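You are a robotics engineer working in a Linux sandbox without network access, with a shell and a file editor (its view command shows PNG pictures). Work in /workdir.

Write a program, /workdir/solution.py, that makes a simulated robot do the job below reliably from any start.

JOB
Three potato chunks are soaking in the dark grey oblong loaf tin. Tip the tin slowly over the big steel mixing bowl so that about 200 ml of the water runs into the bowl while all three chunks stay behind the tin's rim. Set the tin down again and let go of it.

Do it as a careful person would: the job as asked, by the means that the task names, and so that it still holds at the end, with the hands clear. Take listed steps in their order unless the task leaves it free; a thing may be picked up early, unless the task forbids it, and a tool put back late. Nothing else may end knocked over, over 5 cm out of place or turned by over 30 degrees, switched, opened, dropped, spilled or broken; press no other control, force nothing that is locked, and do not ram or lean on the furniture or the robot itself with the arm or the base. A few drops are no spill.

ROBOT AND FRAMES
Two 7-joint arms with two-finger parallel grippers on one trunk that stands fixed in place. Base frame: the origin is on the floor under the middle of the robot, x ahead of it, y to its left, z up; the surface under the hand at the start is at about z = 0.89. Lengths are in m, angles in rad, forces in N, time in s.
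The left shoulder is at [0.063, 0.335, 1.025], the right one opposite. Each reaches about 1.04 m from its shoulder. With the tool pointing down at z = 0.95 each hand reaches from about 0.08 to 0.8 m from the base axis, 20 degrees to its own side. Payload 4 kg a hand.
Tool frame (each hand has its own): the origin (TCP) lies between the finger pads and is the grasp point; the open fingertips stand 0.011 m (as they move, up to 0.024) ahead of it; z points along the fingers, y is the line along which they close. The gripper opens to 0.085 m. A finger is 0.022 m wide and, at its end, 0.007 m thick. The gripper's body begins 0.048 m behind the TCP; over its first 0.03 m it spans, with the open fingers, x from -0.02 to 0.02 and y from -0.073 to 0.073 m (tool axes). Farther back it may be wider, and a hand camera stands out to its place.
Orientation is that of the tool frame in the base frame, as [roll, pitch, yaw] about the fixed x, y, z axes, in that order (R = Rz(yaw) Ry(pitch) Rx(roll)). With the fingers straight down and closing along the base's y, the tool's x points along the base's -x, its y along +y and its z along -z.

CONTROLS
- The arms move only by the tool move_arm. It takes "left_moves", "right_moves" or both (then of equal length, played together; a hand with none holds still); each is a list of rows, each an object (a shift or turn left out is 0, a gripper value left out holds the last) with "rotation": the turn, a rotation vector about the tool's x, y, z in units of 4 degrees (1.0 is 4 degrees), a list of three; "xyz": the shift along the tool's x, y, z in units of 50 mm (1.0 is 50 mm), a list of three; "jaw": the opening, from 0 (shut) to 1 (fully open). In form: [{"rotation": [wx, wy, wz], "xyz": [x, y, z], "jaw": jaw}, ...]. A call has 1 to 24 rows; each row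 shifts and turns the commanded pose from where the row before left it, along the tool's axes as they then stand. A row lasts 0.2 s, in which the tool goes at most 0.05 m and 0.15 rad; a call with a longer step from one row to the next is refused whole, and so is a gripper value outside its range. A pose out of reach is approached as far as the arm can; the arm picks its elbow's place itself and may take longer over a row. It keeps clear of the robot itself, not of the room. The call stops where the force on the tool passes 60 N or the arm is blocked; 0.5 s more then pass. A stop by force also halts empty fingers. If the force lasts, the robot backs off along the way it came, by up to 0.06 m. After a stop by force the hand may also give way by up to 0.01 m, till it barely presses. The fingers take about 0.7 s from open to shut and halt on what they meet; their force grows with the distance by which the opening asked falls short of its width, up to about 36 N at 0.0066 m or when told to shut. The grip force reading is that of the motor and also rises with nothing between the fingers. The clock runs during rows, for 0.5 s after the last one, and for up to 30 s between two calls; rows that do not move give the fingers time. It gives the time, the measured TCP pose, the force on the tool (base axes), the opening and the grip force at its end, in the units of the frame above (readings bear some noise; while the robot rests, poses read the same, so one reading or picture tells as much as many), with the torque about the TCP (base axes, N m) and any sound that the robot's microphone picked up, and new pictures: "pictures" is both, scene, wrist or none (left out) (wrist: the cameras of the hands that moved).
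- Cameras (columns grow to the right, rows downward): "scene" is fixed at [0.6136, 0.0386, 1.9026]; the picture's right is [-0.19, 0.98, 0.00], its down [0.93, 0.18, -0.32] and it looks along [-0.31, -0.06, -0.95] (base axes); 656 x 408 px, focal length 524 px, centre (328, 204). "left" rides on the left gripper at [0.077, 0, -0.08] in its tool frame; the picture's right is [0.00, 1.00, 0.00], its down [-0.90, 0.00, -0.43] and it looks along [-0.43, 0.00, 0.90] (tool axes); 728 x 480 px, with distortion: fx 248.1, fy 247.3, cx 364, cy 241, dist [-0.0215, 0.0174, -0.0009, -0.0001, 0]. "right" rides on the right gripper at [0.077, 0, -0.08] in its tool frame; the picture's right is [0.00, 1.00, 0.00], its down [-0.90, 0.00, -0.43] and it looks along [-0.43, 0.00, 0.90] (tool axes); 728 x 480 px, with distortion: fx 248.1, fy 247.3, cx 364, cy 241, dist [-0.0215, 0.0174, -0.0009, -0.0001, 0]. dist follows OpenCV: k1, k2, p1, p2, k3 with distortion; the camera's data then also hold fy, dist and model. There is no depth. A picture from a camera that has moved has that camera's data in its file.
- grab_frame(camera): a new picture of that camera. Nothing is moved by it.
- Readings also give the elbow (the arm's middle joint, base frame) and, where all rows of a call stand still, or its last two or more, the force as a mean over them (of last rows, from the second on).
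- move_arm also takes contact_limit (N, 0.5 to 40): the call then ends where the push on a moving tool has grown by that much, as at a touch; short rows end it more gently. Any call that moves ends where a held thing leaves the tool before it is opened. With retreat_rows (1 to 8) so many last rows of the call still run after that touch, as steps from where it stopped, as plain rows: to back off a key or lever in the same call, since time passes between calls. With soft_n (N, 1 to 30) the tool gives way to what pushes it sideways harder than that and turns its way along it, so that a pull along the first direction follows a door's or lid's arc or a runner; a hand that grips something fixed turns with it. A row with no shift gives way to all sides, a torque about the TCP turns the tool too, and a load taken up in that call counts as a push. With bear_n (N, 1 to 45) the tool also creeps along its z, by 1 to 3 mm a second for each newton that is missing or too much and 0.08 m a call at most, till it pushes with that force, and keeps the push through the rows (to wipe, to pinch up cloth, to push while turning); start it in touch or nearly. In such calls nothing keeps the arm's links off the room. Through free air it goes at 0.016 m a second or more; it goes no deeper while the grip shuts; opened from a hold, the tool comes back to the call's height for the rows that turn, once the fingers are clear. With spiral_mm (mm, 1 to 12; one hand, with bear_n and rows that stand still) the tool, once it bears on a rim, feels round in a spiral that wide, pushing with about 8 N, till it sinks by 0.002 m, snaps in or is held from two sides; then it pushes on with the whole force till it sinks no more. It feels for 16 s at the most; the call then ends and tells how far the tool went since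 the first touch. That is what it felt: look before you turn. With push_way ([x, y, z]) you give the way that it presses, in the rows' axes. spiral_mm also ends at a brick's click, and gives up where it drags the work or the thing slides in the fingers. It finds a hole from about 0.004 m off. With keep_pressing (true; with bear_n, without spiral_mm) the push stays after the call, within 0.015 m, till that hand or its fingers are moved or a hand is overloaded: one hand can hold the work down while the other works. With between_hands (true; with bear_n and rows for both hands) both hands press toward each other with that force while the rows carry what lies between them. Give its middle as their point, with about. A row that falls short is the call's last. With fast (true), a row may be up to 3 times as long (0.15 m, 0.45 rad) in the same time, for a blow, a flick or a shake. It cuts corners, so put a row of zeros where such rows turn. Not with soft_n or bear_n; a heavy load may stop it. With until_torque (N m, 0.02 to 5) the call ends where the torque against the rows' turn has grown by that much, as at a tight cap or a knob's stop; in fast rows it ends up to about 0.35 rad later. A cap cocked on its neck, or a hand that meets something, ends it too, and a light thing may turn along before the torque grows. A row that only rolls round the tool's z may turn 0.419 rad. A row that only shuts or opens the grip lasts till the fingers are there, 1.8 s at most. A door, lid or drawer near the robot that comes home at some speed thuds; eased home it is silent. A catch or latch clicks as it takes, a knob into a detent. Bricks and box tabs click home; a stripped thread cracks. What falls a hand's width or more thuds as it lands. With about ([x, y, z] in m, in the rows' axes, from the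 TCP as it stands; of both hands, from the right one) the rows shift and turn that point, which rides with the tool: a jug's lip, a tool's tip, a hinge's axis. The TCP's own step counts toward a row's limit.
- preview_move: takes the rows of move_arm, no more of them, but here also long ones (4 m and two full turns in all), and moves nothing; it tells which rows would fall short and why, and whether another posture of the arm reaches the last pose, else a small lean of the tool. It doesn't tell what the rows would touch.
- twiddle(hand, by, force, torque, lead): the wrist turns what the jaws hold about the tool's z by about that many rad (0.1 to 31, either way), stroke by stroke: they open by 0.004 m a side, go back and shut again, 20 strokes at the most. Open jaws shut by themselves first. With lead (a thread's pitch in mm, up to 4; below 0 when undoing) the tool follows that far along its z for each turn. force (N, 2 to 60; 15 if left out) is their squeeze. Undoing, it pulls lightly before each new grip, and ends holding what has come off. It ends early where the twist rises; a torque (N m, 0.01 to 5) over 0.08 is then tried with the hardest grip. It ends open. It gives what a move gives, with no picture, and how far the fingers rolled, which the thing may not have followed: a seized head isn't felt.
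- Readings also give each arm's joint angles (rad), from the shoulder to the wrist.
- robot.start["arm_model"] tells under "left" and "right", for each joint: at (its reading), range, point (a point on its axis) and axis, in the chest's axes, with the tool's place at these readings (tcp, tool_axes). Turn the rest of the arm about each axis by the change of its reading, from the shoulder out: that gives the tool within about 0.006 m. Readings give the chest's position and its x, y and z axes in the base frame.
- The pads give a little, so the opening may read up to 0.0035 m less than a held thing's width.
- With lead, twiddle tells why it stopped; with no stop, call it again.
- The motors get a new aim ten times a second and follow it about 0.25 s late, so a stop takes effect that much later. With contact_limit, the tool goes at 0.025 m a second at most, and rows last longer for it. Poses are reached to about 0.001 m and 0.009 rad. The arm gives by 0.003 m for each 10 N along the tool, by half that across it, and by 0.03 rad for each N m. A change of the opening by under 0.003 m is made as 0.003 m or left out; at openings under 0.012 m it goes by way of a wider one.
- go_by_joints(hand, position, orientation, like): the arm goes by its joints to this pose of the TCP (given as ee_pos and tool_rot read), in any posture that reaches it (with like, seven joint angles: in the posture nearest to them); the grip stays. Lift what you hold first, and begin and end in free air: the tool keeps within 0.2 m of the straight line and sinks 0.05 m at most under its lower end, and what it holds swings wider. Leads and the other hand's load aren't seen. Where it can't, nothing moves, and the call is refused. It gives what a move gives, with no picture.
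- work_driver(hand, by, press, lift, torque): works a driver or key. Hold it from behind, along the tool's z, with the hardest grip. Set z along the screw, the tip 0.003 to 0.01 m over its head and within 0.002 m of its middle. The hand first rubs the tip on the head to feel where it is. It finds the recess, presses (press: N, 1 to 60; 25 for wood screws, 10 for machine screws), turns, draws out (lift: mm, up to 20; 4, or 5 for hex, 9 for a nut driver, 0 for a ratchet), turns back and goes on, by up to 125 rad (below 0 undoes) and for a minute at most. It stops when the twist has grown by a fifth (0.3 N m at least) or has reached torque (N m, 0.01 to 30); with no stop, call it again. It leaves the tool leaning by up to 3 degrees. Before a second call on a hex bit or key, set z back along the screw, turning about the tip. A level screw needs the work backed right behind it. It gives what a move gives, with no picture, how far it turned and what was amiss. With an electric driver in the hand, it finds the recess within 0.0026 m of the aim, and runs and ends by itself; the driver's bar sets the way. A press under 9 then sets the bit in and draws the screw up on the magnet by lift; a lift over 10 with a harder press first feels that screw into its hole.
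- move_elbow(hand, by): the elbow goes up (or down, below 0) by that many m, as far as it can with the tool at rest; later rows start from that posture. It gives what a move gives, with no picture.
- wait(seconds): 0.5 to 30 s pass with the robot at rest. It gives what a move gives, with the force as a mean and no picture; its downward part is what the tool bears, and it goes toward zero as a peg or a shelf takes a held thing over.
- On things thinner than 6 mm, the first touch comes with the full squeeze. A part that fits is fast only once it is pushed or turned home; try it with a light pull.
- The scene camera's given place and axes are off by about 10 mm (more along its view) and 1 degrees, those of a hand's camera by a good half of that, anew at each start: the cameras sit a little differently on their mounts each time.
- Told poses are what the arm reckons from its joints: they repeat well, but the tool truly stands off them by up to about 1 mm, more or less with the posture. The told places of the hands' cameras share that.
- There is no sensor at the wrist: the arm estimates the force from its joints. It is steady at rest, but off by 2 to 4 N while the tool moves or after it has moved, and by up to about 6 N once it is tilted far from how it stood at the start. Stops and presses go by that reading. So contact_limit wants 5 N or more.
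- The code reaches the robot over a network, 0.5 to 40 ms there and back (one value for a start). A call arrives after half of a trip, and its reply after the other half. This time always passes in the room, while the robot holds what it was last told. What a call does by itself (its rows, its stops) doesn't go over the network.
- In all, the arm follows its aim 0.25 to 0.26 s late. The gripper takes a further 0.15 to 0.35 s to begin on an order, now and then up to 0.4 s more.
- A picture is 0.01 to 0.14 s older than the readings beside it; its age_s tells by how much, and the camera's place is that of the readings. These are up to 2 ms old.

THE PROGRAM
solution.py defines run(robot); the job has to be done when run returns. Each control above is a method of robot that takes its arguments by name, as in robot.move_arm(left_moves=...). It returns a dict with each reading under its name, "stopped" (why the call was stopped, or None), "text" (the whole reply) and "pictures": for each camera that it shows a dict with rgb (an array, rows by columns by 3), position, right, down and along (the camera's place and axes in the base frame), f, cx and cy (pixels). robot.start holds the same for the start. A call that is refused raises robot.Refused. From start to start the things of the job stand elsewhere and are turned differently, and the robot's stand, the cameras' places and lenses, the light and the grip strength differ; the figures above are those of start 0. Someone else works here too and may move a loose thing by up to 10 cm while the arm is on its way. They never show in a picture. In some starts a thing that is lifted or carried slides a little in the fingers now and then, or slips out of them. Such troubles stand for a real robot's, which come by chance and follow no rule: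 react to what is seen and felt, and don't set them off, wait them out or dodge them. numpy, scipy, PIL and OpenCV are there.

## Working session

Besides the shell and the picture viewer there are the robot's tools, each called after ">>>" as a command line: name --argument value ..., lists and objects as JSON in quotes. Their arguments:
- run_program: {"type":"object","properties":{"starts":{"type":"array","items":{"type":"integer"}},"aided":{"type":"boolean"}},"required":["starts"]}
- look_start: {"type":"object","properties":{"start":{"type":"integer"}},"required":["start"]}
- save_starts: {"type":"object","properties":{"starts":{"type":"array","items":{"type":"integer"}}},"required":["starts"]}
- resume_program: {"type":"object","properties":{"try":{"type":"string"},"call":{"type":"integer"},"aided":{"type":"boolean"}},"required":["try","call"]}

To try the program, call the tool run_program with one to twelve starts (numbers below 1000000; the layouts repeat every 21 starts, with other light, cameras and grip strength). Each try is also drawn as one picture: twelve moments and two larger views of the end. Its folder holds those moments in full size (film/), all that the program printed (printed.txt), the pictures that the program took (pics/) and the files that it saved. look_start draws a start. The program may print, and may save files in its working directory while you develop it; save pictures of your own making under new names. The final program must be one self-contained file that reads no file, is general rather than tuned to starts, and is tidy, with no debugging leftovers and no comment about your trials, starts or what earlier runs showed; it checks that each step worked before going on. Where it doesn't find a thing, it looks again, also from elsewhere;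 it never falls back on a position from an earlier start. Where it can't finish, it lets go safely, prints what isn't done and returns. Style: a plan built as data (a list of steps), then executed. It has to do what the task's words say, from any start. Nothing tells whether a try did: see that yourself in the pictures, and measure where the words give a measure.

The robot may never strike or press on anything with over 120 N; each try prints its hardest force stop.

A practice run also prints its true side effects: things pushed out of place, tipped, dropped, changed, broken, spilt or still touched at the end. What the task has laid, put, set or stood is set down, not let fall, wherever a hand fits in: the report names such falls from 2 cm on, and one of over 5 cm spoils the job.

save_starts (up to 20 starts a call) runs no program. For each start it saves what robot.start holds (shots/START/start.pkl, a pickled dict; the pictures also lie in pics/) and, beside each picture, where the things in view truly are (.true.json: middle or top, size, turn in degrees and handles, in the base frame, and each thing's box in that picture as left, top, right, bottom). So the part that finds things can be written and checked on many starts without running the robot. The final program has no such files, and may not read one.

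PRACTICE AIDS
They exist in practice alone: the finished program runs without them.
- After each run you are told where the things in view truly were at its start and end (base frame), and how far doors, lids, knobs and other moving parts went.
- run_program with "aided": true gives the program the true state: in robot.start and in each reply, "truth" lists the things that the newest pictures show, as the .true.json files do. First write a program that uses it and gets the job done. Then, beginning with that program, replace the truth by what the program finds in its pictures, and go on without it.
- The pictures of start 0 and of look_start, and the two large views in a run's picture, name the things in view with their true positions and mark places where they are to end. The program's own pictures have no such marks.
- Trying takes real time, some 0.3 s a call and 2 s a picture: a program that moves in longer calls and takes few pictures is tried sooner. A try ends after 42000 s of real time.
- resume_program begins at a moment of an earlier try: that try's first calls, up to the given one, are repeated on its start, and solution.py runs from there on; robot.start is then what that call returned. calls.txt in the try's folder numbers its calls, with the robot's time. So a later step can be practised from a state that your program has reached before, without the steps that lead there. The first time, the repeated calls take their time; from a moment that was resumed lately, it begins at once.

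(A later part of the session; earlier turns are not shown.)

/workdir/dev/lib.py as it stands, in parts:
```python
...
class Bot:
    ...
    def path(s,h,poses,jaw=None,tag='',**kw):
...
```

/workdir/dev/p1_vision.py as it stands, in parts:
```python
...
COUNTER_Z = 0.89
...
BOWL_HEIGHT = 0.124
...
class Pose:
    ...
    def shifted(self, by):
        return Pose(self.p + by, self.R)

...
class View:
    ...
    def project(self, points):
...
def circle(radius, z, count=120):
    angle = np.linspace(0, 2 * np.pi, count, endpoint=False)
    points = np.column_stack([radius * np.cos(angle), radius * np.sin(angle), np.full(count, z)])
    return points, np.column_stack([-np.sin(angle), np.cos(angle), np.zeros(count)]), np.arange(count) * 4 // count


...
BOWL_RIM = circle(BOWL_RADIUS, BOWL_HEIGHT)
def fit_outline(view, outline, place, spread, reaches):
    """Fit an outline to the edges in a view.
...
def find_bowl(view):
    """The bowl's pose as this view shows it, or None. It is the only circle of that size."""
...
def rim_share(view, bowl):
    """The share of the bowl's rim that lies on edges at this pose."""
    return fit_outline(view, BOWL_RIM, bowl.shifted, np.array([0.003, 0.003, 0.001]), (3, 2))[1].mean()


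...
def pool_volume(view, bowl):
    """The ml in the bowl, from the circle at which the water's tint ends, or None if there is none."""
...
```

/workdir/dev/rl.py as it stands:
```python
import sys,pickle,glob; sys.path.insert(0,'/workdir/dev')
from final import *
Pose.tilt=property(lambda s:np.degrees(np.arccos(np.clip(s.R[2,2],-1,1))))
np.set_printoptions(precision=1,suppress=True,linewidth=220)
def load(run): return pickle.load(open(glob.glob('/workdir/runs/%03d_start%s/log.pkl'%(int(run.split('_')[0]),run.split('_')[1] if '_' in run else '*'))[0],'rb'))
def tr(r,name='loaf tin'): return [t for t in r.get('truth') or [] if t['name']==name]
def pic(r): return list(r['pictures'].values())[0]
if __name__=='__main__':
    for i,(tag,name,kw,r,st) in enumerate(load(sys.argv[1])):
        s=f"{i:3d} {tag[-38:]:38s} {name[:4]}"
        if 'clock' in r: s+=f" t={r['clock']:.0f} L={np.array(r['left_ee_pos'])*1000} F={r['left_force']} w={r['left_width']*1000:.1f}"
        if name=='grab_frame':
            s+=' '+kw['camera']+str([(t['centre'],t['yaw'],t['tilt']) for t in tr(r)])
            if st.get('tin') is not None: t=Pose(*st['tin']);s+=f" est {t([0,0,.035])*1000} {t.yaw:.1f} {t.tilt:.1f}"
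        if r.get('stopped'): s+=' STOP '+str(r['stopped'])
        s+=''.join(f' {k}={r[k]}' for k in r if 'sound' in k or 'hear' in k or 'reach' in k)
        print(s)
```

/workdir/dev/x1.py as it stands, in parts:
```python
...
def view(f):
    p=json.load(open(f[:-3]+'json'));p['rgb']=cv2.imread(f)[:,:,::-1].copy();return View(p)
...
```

```bash
cd /workdir; cat dev/p1_vision.py
```

```text
"""Pour about 200 ml of water from the loaf tin into the mixing bowl and keep the chunks in the tin."""

from contextlib import suppress
from dataclasses import dataclass

import cv2
import numpy as np
from scipy.ndimage import gaussian_filter, gaussian_filter1d, map_coordinates
from scipy.optimize import brentq, least_squares
from scipy.spatial.transform import Rotation

COUNTER_Z = 0.89
UP = np.array([0.0, 0.0, 1.0])

# The tin, in its own frame: origin under its middle, x along its length. Half sizes in m.
TIN_HEIGHT = 0.070
RIM_OUTER = (0.125, 0.065)
RIM_INNER = (0.117, 0.057)
FLOOR_HALF = (0.0965, 0.0466)
FLOOR_Z = 0.002

BOWL_HEIGHT = 0.124
BOWL_RADIUS = 0.129


# ---------------------------------------------------------------- poses

def turn(axis, degrees):
    return Rotation.from_rotvec(np.radians(degrees) * np.asarray(axis, float)).as_matrix()


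def unit(v):
    return v / np.linalg.norm(v, axis=-1, keepdims=True)


@dataclass
class Pose:
    p: np.ndarray
    R: np.ndarray

    def __call__(self, points):
        return np.asarray(points) @ self.R.T + self.p

    def __mul__(self, other):
        return Pose(self(other.p), self.R @ other.R)

    def inverse(self):
        return Pose(-self.R.T @ self.p, self.R.T)

    def shifted(self, by):
        return Pose(self.p + by, self.R)

    def nudged(self, six):
        """This pose after a shift and a turn along its own axes."""
        return self * Pose(np.asarray(six[:3]), Rotation.from_rotvec(six[3:]).as_matrix())

    def gap(self, other):
        """Distance (m) and angle (degrees) to another pose."""
        angle = Rotation.from_matrix(self.R.T @ other.R).magnitude()
        return np.linalg.norm(other.p - self.p), np.degrees(angle)

    def towards(self, other, share):
        spin = Rotation.from_matrix(self.R.T @ other.R).as_rotvec()
        return Pose(self.p + share * (other.p - self.p), self.R @ Rotation.from_rotvec(share * spin).as_matrix())

    @property
    def yaw(self):
        return np.degrees(np.arctan2(self.R[1, 0], self.R[0, 0]))


def on_counter(x, y, yaw=0.0):
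    return Pose(np.array([x, y, COUNTER_Z]), turn(UP, yaw))


# ---------------------------------------------------------------- pictures

class View:
    """A picture with its camera. `mount` corrects the camera's told place."""

    def __init__(self, picture, mount=np.zeros(6)):
        self.picture = picture
        self.rgb = np.ascontiguousarray(picture["rgb"])
        grey = self.rgb.astype(np.float32).mean(axis=2)
        self.grey = gaussian_filter(grey, 0.7)
        u, _, vt = np.linalg.svd(np.column_stack([picture[k] for k in ("right", "down", "along")]))
        self.told = Pose(np.asarray(picture["position"], float), u @ vt)
        self.camera = self.told.nudged(mount)

    def project(self, points):
        c = (points - self.camera.p) @ self.camera.R
        depth = np.maximum(c[..., 2], 1e-3)
        x, y = np.clip(c[..., 0] / depth, -3, 3), np.clip(c[..., 1] / depth, -3, 3)
        pic = self.picture
        if pic.get("dist") is not None:
            k1, k2, p1, p2, k3 = pic["dist"]
            r2 = x * x + y * y
            gain = 1 + r2 * (k1 + r2 * (k2 + r2 * k3))
            x, y = (x * gain + 2 * p1 * x * y + p2 * (r2 + 2 * x * x),
                    y * gain + p1 * (r2 + 2 * y * y) + 2 * p2 * x * y)
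        return np.stack([pic["cx"] + pic["f"] * x, pic["cy"] + pic.get("fy", pic["f"]) * y], axis=-1)

    def shows(self, pixels, margin=3):
        height, width = self.grey.shape
        return np.all((pixels > margin) & (pixels < np.array([width, height]) - 1 - margin), axis=-1)

    def sample(self, pixels, image=None, order=1):
        image = self.grey if image is None else image
        return map_coordinates(image, [pixels[..., 1], pixels[..., 0]], order=order, mode="nearest")

    def warp(self, points):
        """The colours seen at a grid of points, and which of these lie in the picture."""
        pixels = self.project(points).astype(np.float32)
        return cv2.remap(self.rgb, pixels[..., 0], pixels[..., 1], cv2.INTER_LINEAR), self.shows(pixels)

    def edges(self, points, tangents, reach):
        """The strongest edge across an outline at each point: (found, pixel, direction across)."""
        pixels = self.project(points)
        ahead = self.project(points + 1e-3 * tangents) - pixels
        across = unit(np.column_stack([ahead[:, 1], -ahead[:, 0]]) + 1e-9)
        steps = np.arange(-reach, reach + 0.01, 0.25)
        along = unit(ahead + 1e-9)
        line = pixels[:, None] + steps[None, :, None] * across[:, None]
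        profile = sum(self.sample(line + k * along[:, None]) for k in (-1.5, 0, 1.5)) / 3
        slope = np.abs(gaussian_filter1d(profile, 2.0, axis=1, order=1, mode="nearest")) / 0.25
        best = np.clip(slope.argmax(axis=1), 1, len(steps) - 2)
        left, peak, right = (slope[np.arange(len(best)), best + k] for k in (-1, 0, 1))
        found = (np.abs(steps[best]) < reach - 0.6) & (peak > 1.5) & self.shows(pixels, reach + 2)
        offset = steps[best] + 0.125 * (right - left) / np.maximum(2 * peak - left - right, 1e-6)
        return found, pixels + np.where(found, offset, 0)[:, None] * across, across


def plane_grid(xs, ys, z):
    return np.stack(np.broadcast_arrays(xs[:, None], ys[None, :], z), axis=-1)


def rectangle(half, corner, z, spacing=0.004):
    """Points on the straight parts of a rounded rectangle, with their directions and side numbers."""
    points, tangents, sides = [], [], []
    for side, (axis, sign) in enumerate([(1, 1), (1, -1), (0, 1), (0, -1)]):
        extent = half[1 - axis] - corner
        run = np.linspace(-extent, extent, int(2 * extent / spacing) + 1)
        p = np.full((len(run), 3), float(z))
        p[:, axis], p[:, 1 - axis] = sign * half[axis], run
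        points.append(p)
        tangents.append(np.tile(np.eye(3)[1 - axis], (len(run), 1)))
        sides.append(np.full(len(run), side))
    return np.vstack(points), np.vstack(tangents), np.concatenate(sides)


def circle(radius, z, count=120):
    angle = np.linspace(0, 2 * np.pi, count, endpoint=False)
    points = np.column_stack([radius * np.cos(angle), radius * np.sin(angle), np.full(count, z)])
    return points, np.column_stack([-np.sin(angle), np.cos(angle), np.zeros(count)]), np.arange(count) * 4 // count


def joined(*outlines):
    return tuple(np.concatenate(parts) for parts in zip(*outlines))


TIN_RIM = joined(rectangle(RIM_INNER, 0.012, TIN_HEIGHT), rectangle(RIM_OUTER, 0.018, TIN_HEIGHT - 0.001))
BOWL_RIM = circle(BOWL_RADIUS, BOWL_HEIGHT)


def fit_outline(view, outline, place, spread, reaches):
    """Fit an outline to the edges in a view.

    `place(x)` gives the thing's pose for the unknowns x, which are expected within `spread` of zero.
    Returns x and which of the outline's points then lie on an edge.
    """
    points, tangents, _ = outline
    x = np.zeros(len(spread))
    for reach in reaches:
        pose = place(x)
        found, pixels, across = view.edges(pose(points), tangents @ pose.R.T, reach)

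        def misses(x):
            return ((view.project(place(x)(points)) - pixels) * across).sum(axis=1)

        def cost(x):
            miss = misses(x)[found] / max(0.4, reach / 5)
            return np.concatenate([np.sign(miss) * np.sqrt(np.log1p(miss ** 2)), x / spread])

        x = least_squares(cost, x, x_scale=spread, max_nfev=25).x
    return x, found & (np.abs(misses(x)) < 0.45 * reach)


# ---------------------------------------------------------------- finding the tin and the bowl

GRID = 0.002
GRID_X = np.arange(0.15, 0.90, GRID)
GRID_Y = np.arange(-0.55, 0.55, GRID)
DEPTH_DOUBT = 0.036


def seeming_levels(view, z):
    """The heights at which a level z may seem to lie, as a camera's told place is unsure along its view."""
    step = 0.025 * (view.camera.p[2] - z)
    count = int(np.ceil(DEPTH_DOUBT / step))
    return z + step * np.arange(-count, count + 1)


def edge_map(view, z):
    """The picture laid on the level z: its gradients (each shorter than 1), its greyness and its first cell's place."""
    colours, visible = view.warp(plane_grid(GRID_X, GRID_Y, z))
    column, row, width, height = cv2.boundingRect(visible.astype(np.uint8)) if visible.any() else (0, 0, 9, 9)
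    part = np.s_[row:row + height, column:column + width]
    logs = np.log(colours[part].astype(np.float32) + 15)
    gradient = np.stack([gaussian_filter(logs.mean(axis=2), 1.0, order=order) for order in ((1, 0), (0, 1))], axis=-1)
    gradient *= (visible[part] / (np.linalg.norm(gradient, axis=-1) + 0.03))[..., None]
    tint = cv2.dilate(cv2.blur(np.ptp(logs, axis=2), (3, 3)), np.ones((5, 5), np.uint8))
    return gradient, np.clip((0.7 - tint) / 0.3, 0, 1), np.array([GRID_X[row], GRID_Y[column]])


def chunk_mask(colours):
    r, g, b = np.moveaxis(colours.astype(np.float32), -1, 0)
    return (g > 0.76 * r) & (g < 1.1 * r) & (b < 0.72 * g) & (g > 70)


def chunk_area(view, tin):
    """The area (m^2) of potato colour seen inside the tin."""
    step = 0.001
    floor = plane_grid(np.arange(-0.112, 0.112, step), np.arange(-0.052, 0.052, step), 0.025)
    colours, visible = view.warp(tin(floor))
    grey = np.median(colours.reshape(-1, 3), axis=0) + 1.0
    return np.count_nonzero(chunk_mask(colours * (grey.mean() / grey)) & visible) * step ** 2


def search_tin(view, z):
    """Rough poses, with scores, at which four grey rim edges show on the level z."""
    gradient, greyness, origin = edge_map(view, z)
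    gradient *= greyness[..., None]
    size = max(gradient.shape)
    middle = (np.array(gradient.shape[1::-1]) - 1) / 2
    guesses = []
    for yaw in np.arange(-90, 90, 3):
        c, s = np.cos(np.radians(yaw)), np.sin(np.radians(yaw))
        back = np.array([[c, s], [-s, c]])
        back = np.column_stack([back, middle - back @ [size / 2, size / 2]])
        turned = cv2.warpAffine(gradient, back, (size, size), flags=cv2.INTER_LINEAR | cv2.WARP_INVERSE_MAP)
        score = 1.0
        for axis, (u, v) in enumerate([(c, s), (-s, c)]):
            length = int(2 * (RIM_INNER[1 - axis] - 0.012) / GRID) | 1
            box, slack = ((length, 1), (3, 1)) if axis == 0 else ((1, length), (1, 3))
            across = cv2.addWeighted(turned[..., 0], u, turned[..., 1], v, 0)
            lines = cv2.dilate(np.abs(cv2.blur(across, box)), np.ones(slack, np.uint8))
            for sign in (1, -1):
                inner, outer = (np.roll(lines, sign * round(half[axis] / GRID), axis)
                                for half in (RIM_INNER, RIM_OUTER))
                score = score * (inner + outer + 2 * np.minimum(inner, outer))
        row, column = np.unravel_index(score.argmax(), score.shape)
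        place = origin + GRID * (back @ [column, row, 1])[::-1]
        guesses.append((score[row, column], Pose(np.append(place, z - TIN_HEIGHT), turn(UP, yaw))))
    return guesses


def fit_tin(view, guess):
    """The tin's pose near a guess, and the share of the rim that then lies on edges."""
    spread = np.array([0.006, 0.006, 0.006, 0.012, 0.012, 0.04])
    x, hits = fit_outline(view, TIN_RIM, guess.nudged, spread, (3.5, 2.5, 2))
    sides = [hits[TIN_RIM[2] == side].mean() for side in range(4)]
    return guess.nudged(x), 0.75 * np.mean(sides) + 0.25 * min(sides)


def snap_tin(view, guess):
    """Scored poses, turned like the guess and at several distances, at which the eight rim edges show best."""
    eye, rim = view.camera.p, guess.nudged([0, 0, TIN_HEIGHT, 0, 0, 0])
    distance = np.linalg.norm(rim.p - eye)
    step = 0.0005
    blur = 0.6 * distance / view.picture["f"] / step
    across, shifts = np.arange(-0.19, 0.19, step), np.arange(-0.03, 0.03, step)
    scales = 1 / (1 + np.linspace(-1, 1, 72) * DEPTH_DOUBT / distance)
    scores, seen = 0, np.zeros((len(scales), 3))
    for axis in (0, 1):
        points = np.zeros((len(across), 30, 3))
        points[..., axis] = across[:, None]
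        points[..., 1 - axis] = np.linspace(-1, 1, 30) * (RIM_INNER[1 - axis] - 0.018)
        slope = gaussian_filter1d(view.sample(view.project(rim(points))), blur, axis=0, order=1) * blur
        darkening = -np.tanh(slope / 4).mean(axis=1) * np.sign(across)
        edges = (RIM_INNER, np.abs(darkening)), (RIM_OUTER, np.maximum(darkening, -darkening / 2))
        table = sum(np.interp(shifts + sign * half[axis] * scales[:, None], across, np.sqrt(edge))
                    for half, edge in edges for sign in (1, -1))
        scores, seen[:, axis] = scores + table.max(axis=1), shifts[table.argmax(axis=1)]
    shifts = eye + (rim(seen) - eye) / scales[:, None] - rim.p
    return [(score, guess.shifted(shift)) for score, shift in zip(scores, shifts)]


def best_apart(scored, apart, count):
    """The best of the scored poses, leaving out those near (m, degrees) to a better one."""
    chosen = []
    for _, pose in sorted(scored, key=lambda entry: -entry[0]):
        if not any(np.all(np.less(pose.gap(other), apart)) for other in chosen):
            chosen.append(pose)
        if len(chosen) == count:
            break
    return chosen


def match_tin(view, guesses):
    """The best fit of the rim near any of the guesses, and the share of it that lies on edges."""
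    starts = best_apart([entry for guess in guesses for entry in snap_tin(view, guess)], (0.003, 3), 6)
    return max((fit_tin(view, start) for start in starts), key=lambda fit: fit[1])


def find_tin(view):
    """The standing tin's pose as this view shows it, or None. It is the rim that has potato inside."""
    guesses = [guess for z in seeming_levels(view, COUNTER_Z + TIN_HEIGHT) for guess in search_tin(view, z)]
    best, best_share = None, 0.55
    for guess in best_apart(guesses, (0.02, 2), 8):
        if best_share < 0.8 and 0.0012 < chunk_area(view, guess) < 0.008:
            sight = guess([0, 0, TIN_HEIGHT]) - view.camera.p
            guess = guess.shifted(sight / sight[2] * (COUNTER_Z - guess.p[2]))
            yaws = np.radians(np.arange(-4.5, 4.6, 0.5))
            tin, share = match_tin(view, [guess.nudged([0, 0, 0, 0, 0, yaw]) for yaw in yaws])
            if share > best_share:
                best, best_share = tin, share
    return best


def find_swing(view, tool, grasp):
    """By how many degrees the held tin has swung about the fingers' closing line, or None if it isn't seen."""
    swings = np.radians(np.arange(-20, 12.1, 1))
    tin, share = match_tin(view, [tool.nudged([0, 0, 0, 0, swing, 0]) * grasp for swing in swings])
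    return Rotation.from_matrix(tool.R.T @ tin.R @ grasp.R.T).as_rotvec(degrees=True)[1] if share > 0.55 else None


def find_bowl(view):
    """The bowl's pose as this view shows it, or None. It is the only circle of that size."""
    gradient, _, origin = edge_map(view, COUNTER_Z + BOWL_HEIGHT)
    gx, gy = gradient[..., 0], gradient[..., 1]
    span = np.arange(-70, 71) * GRID
    radius, angle = np.hypot(span[:, None], span[None, :]), np.arctan2(span[None, :], span[:, None])
    ring = np.exp(-0.5 * ((radius - BOWL_RADIUS + 0.003) / 0.004) ** 2)
    ring /= ring.sum()
    score = sum(cv2.filter2D(channel, -1, np.float32(ring * weight), borderType=cv2.BORDER_CONSTANT)
                for channel, weight in ((gx * gx - gy * gy, np.cos(2 * angle)), (2 * gx * gy, np.sin(2 * angle))))
    i, j = np.unravel_index(score.argmax(), score.shape)
    return refine_bowl(view, on_counter(*(origin + GRID * np.array([i, j])))) if score[i, j] > 0.18 else None


def refine_bowl(view, guess):
    """The bowl's pose near a guess, or None. The rim's outer edge is the largest circle that fits."""
    sight = view.camera.p - guess([0, 0, BOWL_HEIGHT])
    spread = np.array([0.004, 0.004, 0.004])
    fits = []
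    for nearer in np.arange(-0.06, 0.061, 0.02):
        start = guess.shifted(nearer * sight)
        x, hits = fit_outline(view, BOWL_RIM, start.shifted, spread, (3.5, 2))
        fits.append((hits.mean(), start.shifted(x)))
    most = max(share for share, _ in fits)
    if most < 0.35:
        return None
    return max((pose for share, pose in fits if share > 0.8 * most), key=lambda pose: pose.p[2])


def rim_share(view, bowl):
    """The share of the bowl's rim that lies on edges at this pose."""
    return fit_outline(view, BOWL_RIM, bowl.shifted, np.array([0.003, 0.003, 0.001]), (3, 2))[1].mean()


def calibrate(views, sightings):
    """The camera's mount and the tin's place that make sightings from several sides agree."""
    corners = np.array([[x * RIM_INNER[0], y * RIM_INNER[1], TIN_HEIGHT] for x in (1, -1) for y in (1, -1)])

    def cost(x):
        misses = [(view.told.nudged(x[:6]) * view.camera.inverse() * seen)(corners) - on_counter(*x[6:])(corners)
                  for view, seen in zip(views, sightings)]
        return np.concatenate([np.ravel(misses) / 0.001, x[:3] / 0.005, x[3:6] / 0.01])

    fit = least_squares(cost, [0] * 6 + [*sightings[-1].p[:2], sightings[-1].yaw])
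    return (fit.x[:6], on_counter(*fit.x[6:])) if np.abs(fit.fun).max() < 5 else None


# ---------------------------------------------------------------- measuring the water

WATER_SHARE = 0.89      # of the space under the water's level; the chunks take up the rest


def cavity_half(z):
    """Half length and half width of the tin's inside at the height z."""
    share = np.asarray(z) / TIN_HEIGHT
    return [floor + (rim - floor) * share for floor, rim in zip(FLOOR_HALF, RIM_INNER)]


def cavity_cells(size=0.002):
    axes = [np.arange(-half + size / 2, half, size) for half in RIM_INNER]
    x, y, z = np.meshgrid(*axes, np.arange(FLOOR_Z + size / 2, TIN_HEIGHT, size), indexing="ij")
    a, b = cavity_half(z)
    weight = np.clip((a - np.abs(x)) / size + 0.5, 0, 1) * np.clip((b - np.abs(y)) / size + 0.5, 0, 1)
    inside = weight > 0
    return np.column_stack([x[inside], y[inside], z[inside]]), WATER_SHARE * weight[inside] * size ** 3 * 1e6, size


CELLS, CELL_ML, CELL_SIZE = cavity_cells()
LIP = np.array([-RIM_INNER[0] + 0.002, -RIM_INNER[1] + 0.004, TIN_HEIGHT])


def volume_below(up, level):
    """The ml of water that the tin holds under a plane."""
    return float(CELL_ML @ np.clip((level - CELLS @ up) / CELL_SIZE + 0.5, 0, 1))


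def volume_kept(R):
    """The ml that the tin, turned by R, holds behind its lip."""
    return volume_below(R[2], LIP @ R[2])


def water_tone(view):
    """An image in which water stands out from grey metal: it is lighter and a little greener."""
    r, g, b = np.moveaxis(np.log(view.rgb.astype(np.float32) + 10), -1, 0)
    return gaussian_filter((r + g + b) / 3, 0.6), gaussian_filter((g + b) / 2 - r, 0.8)


def water_level(view, tin):
    """The height of the water's edge on the walls of the standing tin, or None."""
    light, green = water_tone(view)
    heights = np.arange(0.006, 0.060, 0.0002)
    half = cavity_half(heights[:, None])
    steps, weights = [], []
    for axis, sign in ((0, 1), (0, -1), (1, 1), (1, -1)):
        run = np.linspace(-1, 1, 41) * (half[1 - axis] - 0.014)
        wall = np.empty(run.shape + (3,))
        wall[..., axis], wall[..., 1 - axis], wall[..., 2] = sign * half[axis], run, heights[:, None]
        pixels = view.project(tin(wall))
        pitch = np.linalg.norm(pixels[-1, 20] - pixels[0, 20]) / len(heights)
        tone = view.sample(pixels, light + green, order=3)
        steps.append(np.median(-gaussian_filter1d(tone, 0.5 / pitch, axis=0, order=1, mode="nearest"), axis=1) / pitch)
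        weights.append(pitch ** 2)
    steps, weights = np.array(steps), np.array(weights)
    agreement = np.log(np.clip(steps, 0.004, 0.08)).mean(axis=0)
    best = agreement.argmax()
    if agreement[best] < np.log(0.025):
        return None
    near = np.abs(heights - heights[best]) < 0.0025
    weights = weights * np.clip(steps[:, near].max(axis=1), 0.001, 0.04)
    return float(np.average(heights[near][steps[:, near].argmax(axis=1)], weights=weights))


POOL_STEP = 0.00025
POOL_RADII = np.arange(0.052, 0.100, POOL_STEP)
POOL_DEPTHS = np.polyval([6, 0.79, 0], np.maximum(POOL_RADII - 0.056, 0))
POOL_ML = 1e6 * np.pi * np.cumsum(np.diff(POOL_DEPTHS, prepend=0) * POOL_RADII ** 2)


def pool_volume(view, bowl):
    """The ml in the bowl, from the circle at which the water's tint ends, or None if there is none."""
    angles = np.linspace(0, 2 * np.pi, 120, endpoint=False)
    outward = np.stack([np.cos(angles), np.sin(angles), 0 * angles], axis=-1)
    wall = POOL_RADII[:, None, None] * outward + (FLOOR_Z + POOL_DEPTHS)[:, None, None] * UP
    tint = view.sample(view.project(bowl(wall)), water_tone(view)[1])
    fading = -gaussian_filter1d(tint, 2.0, axis=0, order=1, mode="nearest") / POOL_STEP / 1000
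    evidence = np.tanh(fading / 0.02)
    rows = np.arange(len(POOL_RADII))[:, None]
    best_score, best_row = 0.0, 0
    for dx in range(-14, 15):
        for dy in range(-14, 15):
            shifted = np.clip(rows + np.rint(outward @ [dx, dy, 0]).astype(int), 0, rows[-1])
            scores = np.take_along_axis(evidence, shifted, axis=0).mean(axis=1) * (POOL_RADII > 0.064)
            if scores.max() > best_score:
                best_score, best_row = scores.max(), scores.argmax()
    return float(POOL_ML[best_row]) if best_score > 0.33 else None
```

```bash
cd /workdir; ls; ls runs 2>/dev/null | tail -20; cat dev/x1.py
```

```text
dev
pics
runs
shots
solution.py
start0
011_start5
011_start8
011_start9
012_start1
012_start3
012_start9
013_start11
013_start12
013_start4
013_start5
013_start6
013_start7
014_start6
015_start14
015_start15
015_start16
015_start17
015_start18
015_start19
015_start20
from rl import *
import json,os
from multiprocessing import Pool
def view(f):
    p=json.load(open(f[:-3]+'json'));p['rgb']=cv2.imread(f)[:,:,::-1].copy();return View(p)
def one(run):
    d='/workdir/runs/%03d_start%s/pics/'%(int(run.split('_')[0]),run.split('_')[1]);out=[];bowl=None
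    for f in sorted(glob.glob(d+'*.png')):
        n=os.path.basename(f)[:-4]
        if n.startswith('000') or 'scene' in n: continue
        v=view(f)
        if 'left' in n:
            t=find_tin(v);h=t and water_level(v,t)
            out.append(f"L{n[:3]}:{h*1000:.1f}={volume_below(UP,h):.0f}" if h else f'L{n[:3]}:none')
        else:
            if bowl is None: bowl=find_bowl(v);out.append(f'bowl z{(bowl.p[2]-COUNTER_Z)*1000:.0f} {bowl.p[:2]*1000}')
            ml=pool_volume(v,bowl);s=rim_share(v,bowl)
            out.append(f"r{n[:3]}:{ml or 0:.0f}"+(f'(b{s:.2f})' if s<.6 else ''))
    return run+' '+' '.join(out)
if __name__=='__main__':
    with Pool(2) as P:
        for s in P.map(one,sys.argv[1:]): print(s,'\n')
```

```bash
cd /workdir; cat runs/015_start14/printed.txt; cd dev; python x1.py 15_14 15_15 15_17 15_19; ls ../runs/015_start14/pics | grep png | tr '\n' ' '
```

```text
Step 'pour': the bowl does not show under the tin.
By the tin's level, 160 ml have been poured.
Step 'confirm': that is too little.
By the tin's level, 166 ml have been poured.
Step 'confirm': that is too little.
By the tin's level, 168 ml have been poured.
Step 'confirm': that is too little.
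By the tin's level, 183 ml have been poured.
Done.
15_14 bowl z10 [484.3 -76. ] r004:0(b0.59) L008:31.8=529 L012:31.8=530 r013:0 r016:0 r020:0 r034:0(b0.55) r039:0(b0.59) r044:0(b0.52) r053:0(b0.57) r058:0 r063:0(b0.56) r076:174 r085:182 r095:182(b0.54) L107:23.3=369 L111:23.3=369 r112:182(b0.55) r114:178(b0.58) r118:182(b0.55) r131:178(b0.53) r135:178(b0.58) r141:182(b0.53) r149:194(b0.53) r158:186(b0.51) L170:23.1=365 L173:23.0=363 r174:190(b0.57) r176:190(b0.57) r180:190(b0.55) r192:190(b0.52) r197:190(b0.57) r202:190(b0.53) r210:194(b0.54) r219:194(b0.51) L230:22.9=362 L234:22.9=361 r235:194(b0.54) r237:190 r240:194(b0.57) r253:194(b0.59) r257:198 r262:194 r270:211 r279:202(b0.53) L290:22.1=347 L293:22.1=346 

15_15 bowl z2 [ 477.5 -128.1] r004:0 L008:29.5=485 L012:29.8=491 r013:0 r016:0 r020:0 r034:0 r039:0 r046:0 r059:148 r071:186 r080:190 r089:206 r099:202 L111:18.1=274 L115:18.1=275 

15_17 bowl z-3 [ 492.  -177.8] r004:0 L008:30.3=501 L012:30.7=508 r013:0 r016:0 r020:0 r034:0 r039:0 r046:0 r059:97 r072:202 r082:198 L096:19.0=291 L100:19.1=292 

15_19 bowl z4 [ 489.7 -170.5] r004:0 L008:30.6=507 L012:30.5=503 r013:0 r016:0 r020:0 r034:0 r039:0 r046:0 r060:137 r072:194 r082:194 L094:19.5=299 L098:19.4=298 

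000_left.png 000_right.png 000_scene.png 004_right.png 008_left.png 012_left.png 013_right.png 016_right.png 020_right.png 034_right.png 039_right.png 044_right.png 053_right.png 058_right.png 063_right.png 076_right.png 085_right.png 095_right.png 107_left.png 111_left.png 112_right.png 114_right.png 118_right.png 131_right.png 135_right.png 141_right.png 149_right.png 158_right.png 170_left.png 173_left.png 174_right.png 176_right.png 180_right.png 192_right.png 197_right.png 202_right.png 210_right.png 219_right.png 230_left.png 234_left.png 235_right.png 237_right.png 240_right.png 253_right.png 257_right.png 262_right.png 270_right.png 279_right.png 290_left.png 293_left.png 
```

```bash
cd /workdir/dev; cat rl.py | head -40; cat > x2.py <<'EOF'
from rl import *
from x1 import view
import sys
run=sys.argv[1]
d='/workdir/runs/%03d_start%s/pics/'%(int(run.split('_')[0]),run.split('_')[1])
for n in sys.argv[2:]:
    v=view(d+n+'_right.png');b=find_bowl(v)
    print(n,(b.p-[0,0,COUNTER_Z])*1000,rim_share(v,b),[pool_volume(view(d+m+'_right.png'),b) for m in ('076','085','095','279')] if run=='15_14' else '')
    sight=v.camera.p-b([0,0,BOWL_HEIGHT])
    for nearer in np.arange(-.1,.061,.01):
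        s=b.shifted(nearer*sight)
        x,h=fit_outline(v,BOWL_RIM,s.shifted,np.array([.004,.004,.004]),(3.5,2))
        print('   %.2f'%nearer,np.round((s.p+x-[0,0,COUNTER_Z])*1000,1),'%.2f'%h.mean())
EOF
python x2.py 15_14 004 039 053 058; cat ../runs/015_start14/calls.txt | sed -n 30,66p | cut -c1-110
```

```text
import sys,pickle,glob; sys.path.insert(0,'/workdir/dev')
from final import *
Pose.tilt=property(lambda s:np.degrees(np.arccos(np.clip(s.R[2,2],-1,1))))
np.set_printoptions(precision=1,suppress=True,linewidth=220)
def load(run): return pickle.load(open(glob.glob('/workdir/runs/%03d_start%s/log.pkl'%(int(run.split('_')[0]),run.split('_')[1] if '_' in run else '*'))[0],'rb'))
def tr(r,name='loaf tin'): return [t for t in r.get('truth') or [] if t['name']==name]
def pic(r): return list(r['pictures'].values())[0]
if __name__=='__main__':
    for i,(tag,name,kw,r,st) in enumerate(load(sys.argv[1])):
        s=f"{i:3d} {tag[-38:]:38s} {name[:4]}"
        if 'clock' in r: s+=f" t={r['clock']:.0f} L={np.array(r['left_ee_pos'])*1000} F={r['left_force']} w={r['left_width']*1000:.1f}"
        if name=='grab_frame':
            s+=' '+kw['camera']+str([(t['centre'],t['yaw'],t['tilt']) for t in tr(r)])
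            if st.get('tin') is not None: t=Pose(*st['tin']);s+=f" est {t([0,0,.035])*1000} {t.yaw:.1f} {t.tilt:.1f}"
        if r.get('stopped'): s+=' STOP '+str(r['stopped'])
        s+=''.join(f' {k}={r[k]}' for k in r if 'sound' in k or 'hear' in k or 'reach' in k)
        print(s)
004 [484.3 -76.    9.7] 0.5916666666666667 [173.87209594349974, 181.73716639325, 181.73716639325, 202.10109342859286]
   -0.10 [487.6 -64.2  -7.5] 0.43
   -0.09 [487.6 -66.7  -5.8] 0.37
   -0.08 [489.1 -68.1  -2.5] 0.48
   -0.07 [489.8 -68.6  -1.3] 0.62
   -0.06 [490.  -68.8  -1. ] 0.63
   -0.05 [490.1 -69.2  -0.5] 0.65
   -0.04 [490.7 -74.2   3.9] 0.82
   -0.03 [490.1 -74.    3.8] 0.65
   -0.02 [484.1 -74.7   9. ] 0.50
   -0.01 [484.3 -76.4   9.4] 0.64
   -0.00 [484.3 -76.2   9.5] 0.57
   0.01 [484.3 -77.1   9.6] 0.61
   0.02 [484.3 -77.5   9.8] 0.59
   0.03 [484.9 -81.   13.8] 0.47
   0.04 [480.6 -82.6  20.8] 0.38
   0.05 [488.  -82.2  22.7] 0.71
   0.06 [488.2 -82.2  22.7] 0.77
039 [681.4  68.1  19.5] 0.3 [None, None, None, None]
   -0.10 [698.5  94.2  -3.5] 0.38
   -0.09 [694.2  90.5   3.4] 0.33
   -0.08 [692.2  89.4   4.5] 0.33
   -0.07 [690.2  87.6   7.3] 0.40
   -0.06 [688.9  85.1   9.4] 0.38
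   -0.05 [688.2  83.9  11.1] 0.43
   -0.04 [687.9  83.1  10.9] 0.34
   -0.03 [687.1  76.1  17.1] 0.34
   -0.02 [686.4  75.7  17.6] 0.33
   -0.01 [685.5  75.   17.4] 0.31
   -0.00 [684.   73.4  17.4] 0.35
   0.01 [680.9  63.5  24.4] 0.36
   0.02 [680.9  63.5  24.5] 0.37
   0.03 [679.6  62.8  25.4] 0.39
   0.04 [673.5  61.3  29.4] 0.34
   0.05 [671.1  57.2  31.4] 0.33
   0.06 [670.3  51.9  31.4] 0.27
053 [490.8 -74.6   4.4] 0.9 [185.72927614276085, 197.94709701694345, 197.94709701694345, 223.49364109872948]
   -0.10 [494.  -63.4 -14.4] 0.09
   -0.09 [493.3 -63.3 -12.9] 0.16
   -0.08 [492.5 -63.8  -6.4] 0.47
   -0.07 [491.8 -68.8  -2.3] 0.57
   -0.06 [491.2 -68.9  -1. ] 0.65
   -0.05 [491.  -68.9  -0.8] 0.65
   -0.04 [491.  -68.9  -0.7] 0.68
   -0.03 [490.3 -69.2  -0.4] 0.68
   -0.02 [490.9 -74.6   4.4] 0.91
   -0.01 [490.9 -74.6   4.4] 0.90
   -0.00 [490.9 -74.6   4.4] 0.90
   0.01 [490.9 -74.6   4.5] 0.89
   0.02 [490.9 -74.6   4.5] 0.89
   0.03 [487.9 -81.7  11.2] 0.63
   0.04 [488.7 -82.1  22.1] 0.92
   0.05 [488.7 -82.1  22.1] 0.90
   0.06 [488.7 -82.1  22.1] 0.90
058 [682.   70.6  18.8] 0.325 [None, None, None, None]
   -0.10 [706.6  96.8  -7. ] 0.37
   -0.09 [706.   96.1  -6.1] 0.33
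   -0.08 [698.   91.7   3.1] 0.28
   -0.07 [687.6  88.4   5.9] 0.48
   -0.06 [687.1  87.2   7.1] 0.46
   -0.05 [686.7  86.2   8. ] 0.45
   -0.04 [686.   84.4  10. ] 0.42
   -0.03 [685.6  82.8  11.4] 0.35
   -0.02 [684.9  80.3  12.7] 0.38
   -0.01 [683.2  73.5  17.3] 0.34
   -0.00 [683.2  73.5  17.5] 0.34
   0.01 [682.9  73.   17.7] 0.37
   0.02 [681.2  69.   20.5] 0.33
   0.03 [680.3  62.8  26. ] 0.38
   0.04 [674.   61.7  30.3] 0.38
   0.05 [673.3  61.1  30.6] 0.33
   0.06 [670.7  56.7  32.4] 0.33
30 56.7 s wait
31 56.7 s grab_frame
32 57.7 s wait
33 63.4 s move_arm
34 66.9 s wait
35 66.9 s grab_frame
36 67.9 s wait
37 72.8 s move_arm
38 75.3 s wait
39 80.0 s move_arm
40 80.9 s move_arm
41 82.2 s wait
42 82.2 s grab_frame
43 83.4 s wait
44 88.2 s move_arm
45 89.5 s wait
46 89.5 s grab_frame
47 90.5 s wait
48 96.2 s move_arm
49 99.7 s wait
50 99.7 s grab_frame
51 100.7 s wait
52 105.6 s move_arm
53 109.9 s move_arm
54 114.2 s move_arm
55 118.6 s move_arm
56 125.1 s wait
57 129.6 s move_arm
58 133.1 s wait
59 133.1 s grab_frame
60 134.1 s wait
61 138.7 s move_arm
62 142.8 s move_arm
63 149.3 s wait
64 153.5 s move_arm
65 157.0 s wait
66 157.0 s grab_frame
```

```bash
cd /workdir/dev; cat > x3.py <<'EOF'
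from rl import *
from x1 import view
import sys,os
from multiprocessing import Pool
def one(f):
    v=view(f);b=find_bowl(v)
    sight=v.camera.p-b([0,0,BOWL_HEIGHT]);res=[]
    for nearer in np.arange(-.12,.141,.01):
        s=b.shifted(nearer*sight)
        x,h=fit_outline(v,BOWL_RIM,s.shifted,np.array([.004,.004,.004]),(3.5,2))
        res.append((h.mean(),(s.p+x-[0,0,COUNTER_Z])*1000))
    res.sort(key=lambda r:-r[0]);out=[]
    for h,p in res:
        if h>.55 and all(np.linalg.norm(p-q)>3 for _,q in out): out.append((h,p))
    out.sort(key=lambda r:r[1][2])
    return f[14:]+' found z%.1f  '%((b.p[2]-COUNTER_Z)*1000)+' | '.join('%.2f %s'%(h,np.round(p)) for h,p in out)
if __name__=='__main__':
    fs=[sorted(g for g in glob.glob(d+'/pics/*right.png') if '000_' not in g)[0] for d in sorted(glob.glob('/workdir/runs/01[1-5]_*'))]
    with Pool(2) as P:
        for s in P.map(one,fs): print(s)
EOF
python x3.py
python - <<'EOF'
import sys;sys.path.insert(0,'/workdir/dev')
from rl import *
from x1 import view
ims=[]
for f in ('015_start14/pics/053_right.png','015_start15/pics/004_right.png'):
    v=view('/workdir/runs/'+f);b=find_bowl(v)
    c=v.project(b([0,0,BOWL_HEIGHT])).astype(int)
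    im=cv2.resize(v.rgb[max(c[1]-160,0):c[1]+160,c[0]-160:c[0]+160],None,fx=3,fy=3,interpolation=cv2.INTER_CUBIC).copy()
    for p in v.project(b(BOWL_RIM[0]))[::3]: cv2.circle(im,tuple(int(q) for q in (p-[c[0]-160,max(c[1]-160,0)])*3+1),2,(255,0,0),-1)
    ims.append(cv2.copyMakeBorder(im,0,960-im.shape[0],0,0,0))
cv2.imwrite('/workdir/dev/m.png',np.hstack(ims)[:,:,::-1])
EOF
```

```text
011_start1/pics/004_right.png found z-0.4  0.64 [ 481. -106.  -26.] | 0.74 [ 480. -109.  -23.] | 0.88 [ 480. -112.  -20.] | 0.59 [ 479. -113.   -7.] | 0.89 [ 478. -120.   -0.] | 0.59 [ 476. -126.    4.]
011_start10/pics/004_right.png found z11.0  0.61 [ 488. -115.  -13.] | 0.95 [ 486. -120.   -7.] | 0.94 [ 484. -127.   11.] | 0.59 [ 483. -130.   13.]
011_start3/pics/004_right.png found z-8.9  0.67 [442. -89. -31.] | 0.88 [443. -92. -28.] | 0.68 [440. -94. -15.] | 0.88 [ 440. -101.   -9.] | 0.56 [ 439. -105.   -6.]
011_start5/pics/004_right.png found z5.1  0.62 [ 497. -138.  -19.] | 0.92 [ 496. -142.  -14.] | 0.59 [ 497. -144.   -1.] | 0.92 [ 493. -150.    5.]
011_start8/pics/004_right.png found z3.4  0.62 [469. -76. -20.] | 0.89 [469. -81. -15.] | 0.58 [468. -81.  -4.] | 0.87 [466. -88.   3.] | 0.59 [464. -93.   7.] | 0.56 [464. -96.  10.]
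011_start9/pics/004_right.png found z-6.8  0.65 [ 487. -159.  -31.] | 0.72 [ 485. -161.  -29.] | 0.90 [ 486. -164.  -26.] | 0.92 [ 484. -172.   -7.]
012_start1/pics/004_right.png found z-0.3  0.74 [ 480. -108.  -24.] | 0.88 [ 480. -112.  -20.] | 0.62 [ 479. -113.   -7.] | 0.88 [ 478. -120.   -0.] | 0.57 [ 476. -127.    5.]
012_start3/pics/004_right.png found z-8.8  0.62 [443. -88. -33.] | 0.89 [443. -92. -28.] | 0.68 [442. -94. -15.] | 0.87 [ 440. -101.   -9.]
012_start9/pics/004_right.png found z-6.7  0.71 [ 486. -161.  -29.] | 0.91 [ 486. -164.  -26.] | 0.58 [ 485. -165.  -14.] | 0.92 [ 484. -172.   -7.] | 0.56 [ 481. -178.   -1.]
013_start11/pics/004_right.png found z2.4  0.62 [550. -64. -22.] | 0.92 [549. -69. -16.] | 0.59 [549. -69.  -5.] | 0.94 [546. -77.   2.] | 0.59 [545. -81.   6.]
013_start12/pics/004_right.png found z11.5  0.61 [ 450. -167.  -11.] | 0.96 [ 448. -171.   -7.] | 0.65 [ 450. -173.    6.] | 0.93 [ 447. -179.   11.]
013_start4/pics/004_right.png found z2.6  0.61 [ 453. -194.  -23.] | 0.73 [ 453. -198.  -18.] | 0.91 [ 453. -201.  -16.] | 0.68 [ 452. -202.   -3.] | 0.91 [ 451. -209.    2.]
013_start5/pics/004_right.png found z5.2  0.62 [ 497. -138.  -19.] | 0.92 [ 496. -142.  -14.] | 0.64 [ 497. -144.   -1.] | 0.93 [ 493. -150.    5.]
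013_start6/pics/004_right.png found z8.4  0.69 [ 504. -167.  -14.] | 0.93 [ 503. -172.  -10.] | 0.61 [ 504. -173.    2.] | 0.57 [ 501. -172.    3.] | 0.92 [ 500. -179.    8.]
013_start7/pics/004_right.png found z8.4  0.62 [ 484. -212.  -16.] | 0.93 [ 482. -218.  -10.] | 0.63 [ 482. -218.    1.] | 0.89 [ 480. -225.    8.]
014_start6/pics/004_right.png found z8.4  0.68 [ 504. -167.  -14.] | 0.66 [ 504. -169.  -12.] | 0.93 [ 503. -171.  -10.] | 0.58 [ 504. -173.    2.] | 0.64 [ 500. -172.    2.] | 0.93 [ 500. -179.    8.]
015_start14/pics/004_right.png found z9.7  0.65 [490. -69.  -0.] | 0.82 [491. -74.   4.] | 0.64 [484. -76.   9.] | 0.77 [488. -82.  23.]
015_start15/pics/004_right.png found z1.6  0.62 [ 482. -117.  -21.] | 0.83 [ 480. -120.  -18.] | 0.69 [ 479. -121.   -4.] | 0.89 [ 478. -128.    1.]
015_start16/pics/004_right.png found z0.2  0.91 [ 561. -118.  -18.] | 0.59 [ 558. -119.   -6.] | 0.83 [ 558. -125.    0.] | 0.66 [ 557. -128.    3.]
015_start17/pics/004_right.png found z-2.6  0.72 [ 494. -166.  -26.] | 0.89 [ 495. -170.  -21.] | 0.64 [ 495. -171.   -9.] | 0.93 [ 492. -178.   -3.] | 0.60 [ 490. -183.    2.]
015_start18/pics/004_right.png found z10.7  0.67 [ 477. -139.  -12.] | 0.91 [ 477. -143.   -7.] | 0.64 [ 475. -144.    5.] | 0.86 [ 475. -150.   11.]
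015_start19/pics/004_right.png found z4.1  0.62 [ 492. -157.  -21.] | 0.64 [ 491. -161.  -17.] | 0.91 [ 492. -163.  -15.] | 0.57 [ 494. -164.   -3.] | 0.58 [ 490. -164.   -2.] | 0.88 [ 489. -170.    4.]
015_start20/pics/004_right.png found z6.1  0.62 [ 502. -203.  -18.] | 0.85 [ 501. -207.  -14.] | 0.59 [ 501. -208.   -1.] | 0.60 [ 503. -210.   -1.] | 0.91 [ 499. -215.    6.] | 0.60 [ 498. -219.    9.]
```

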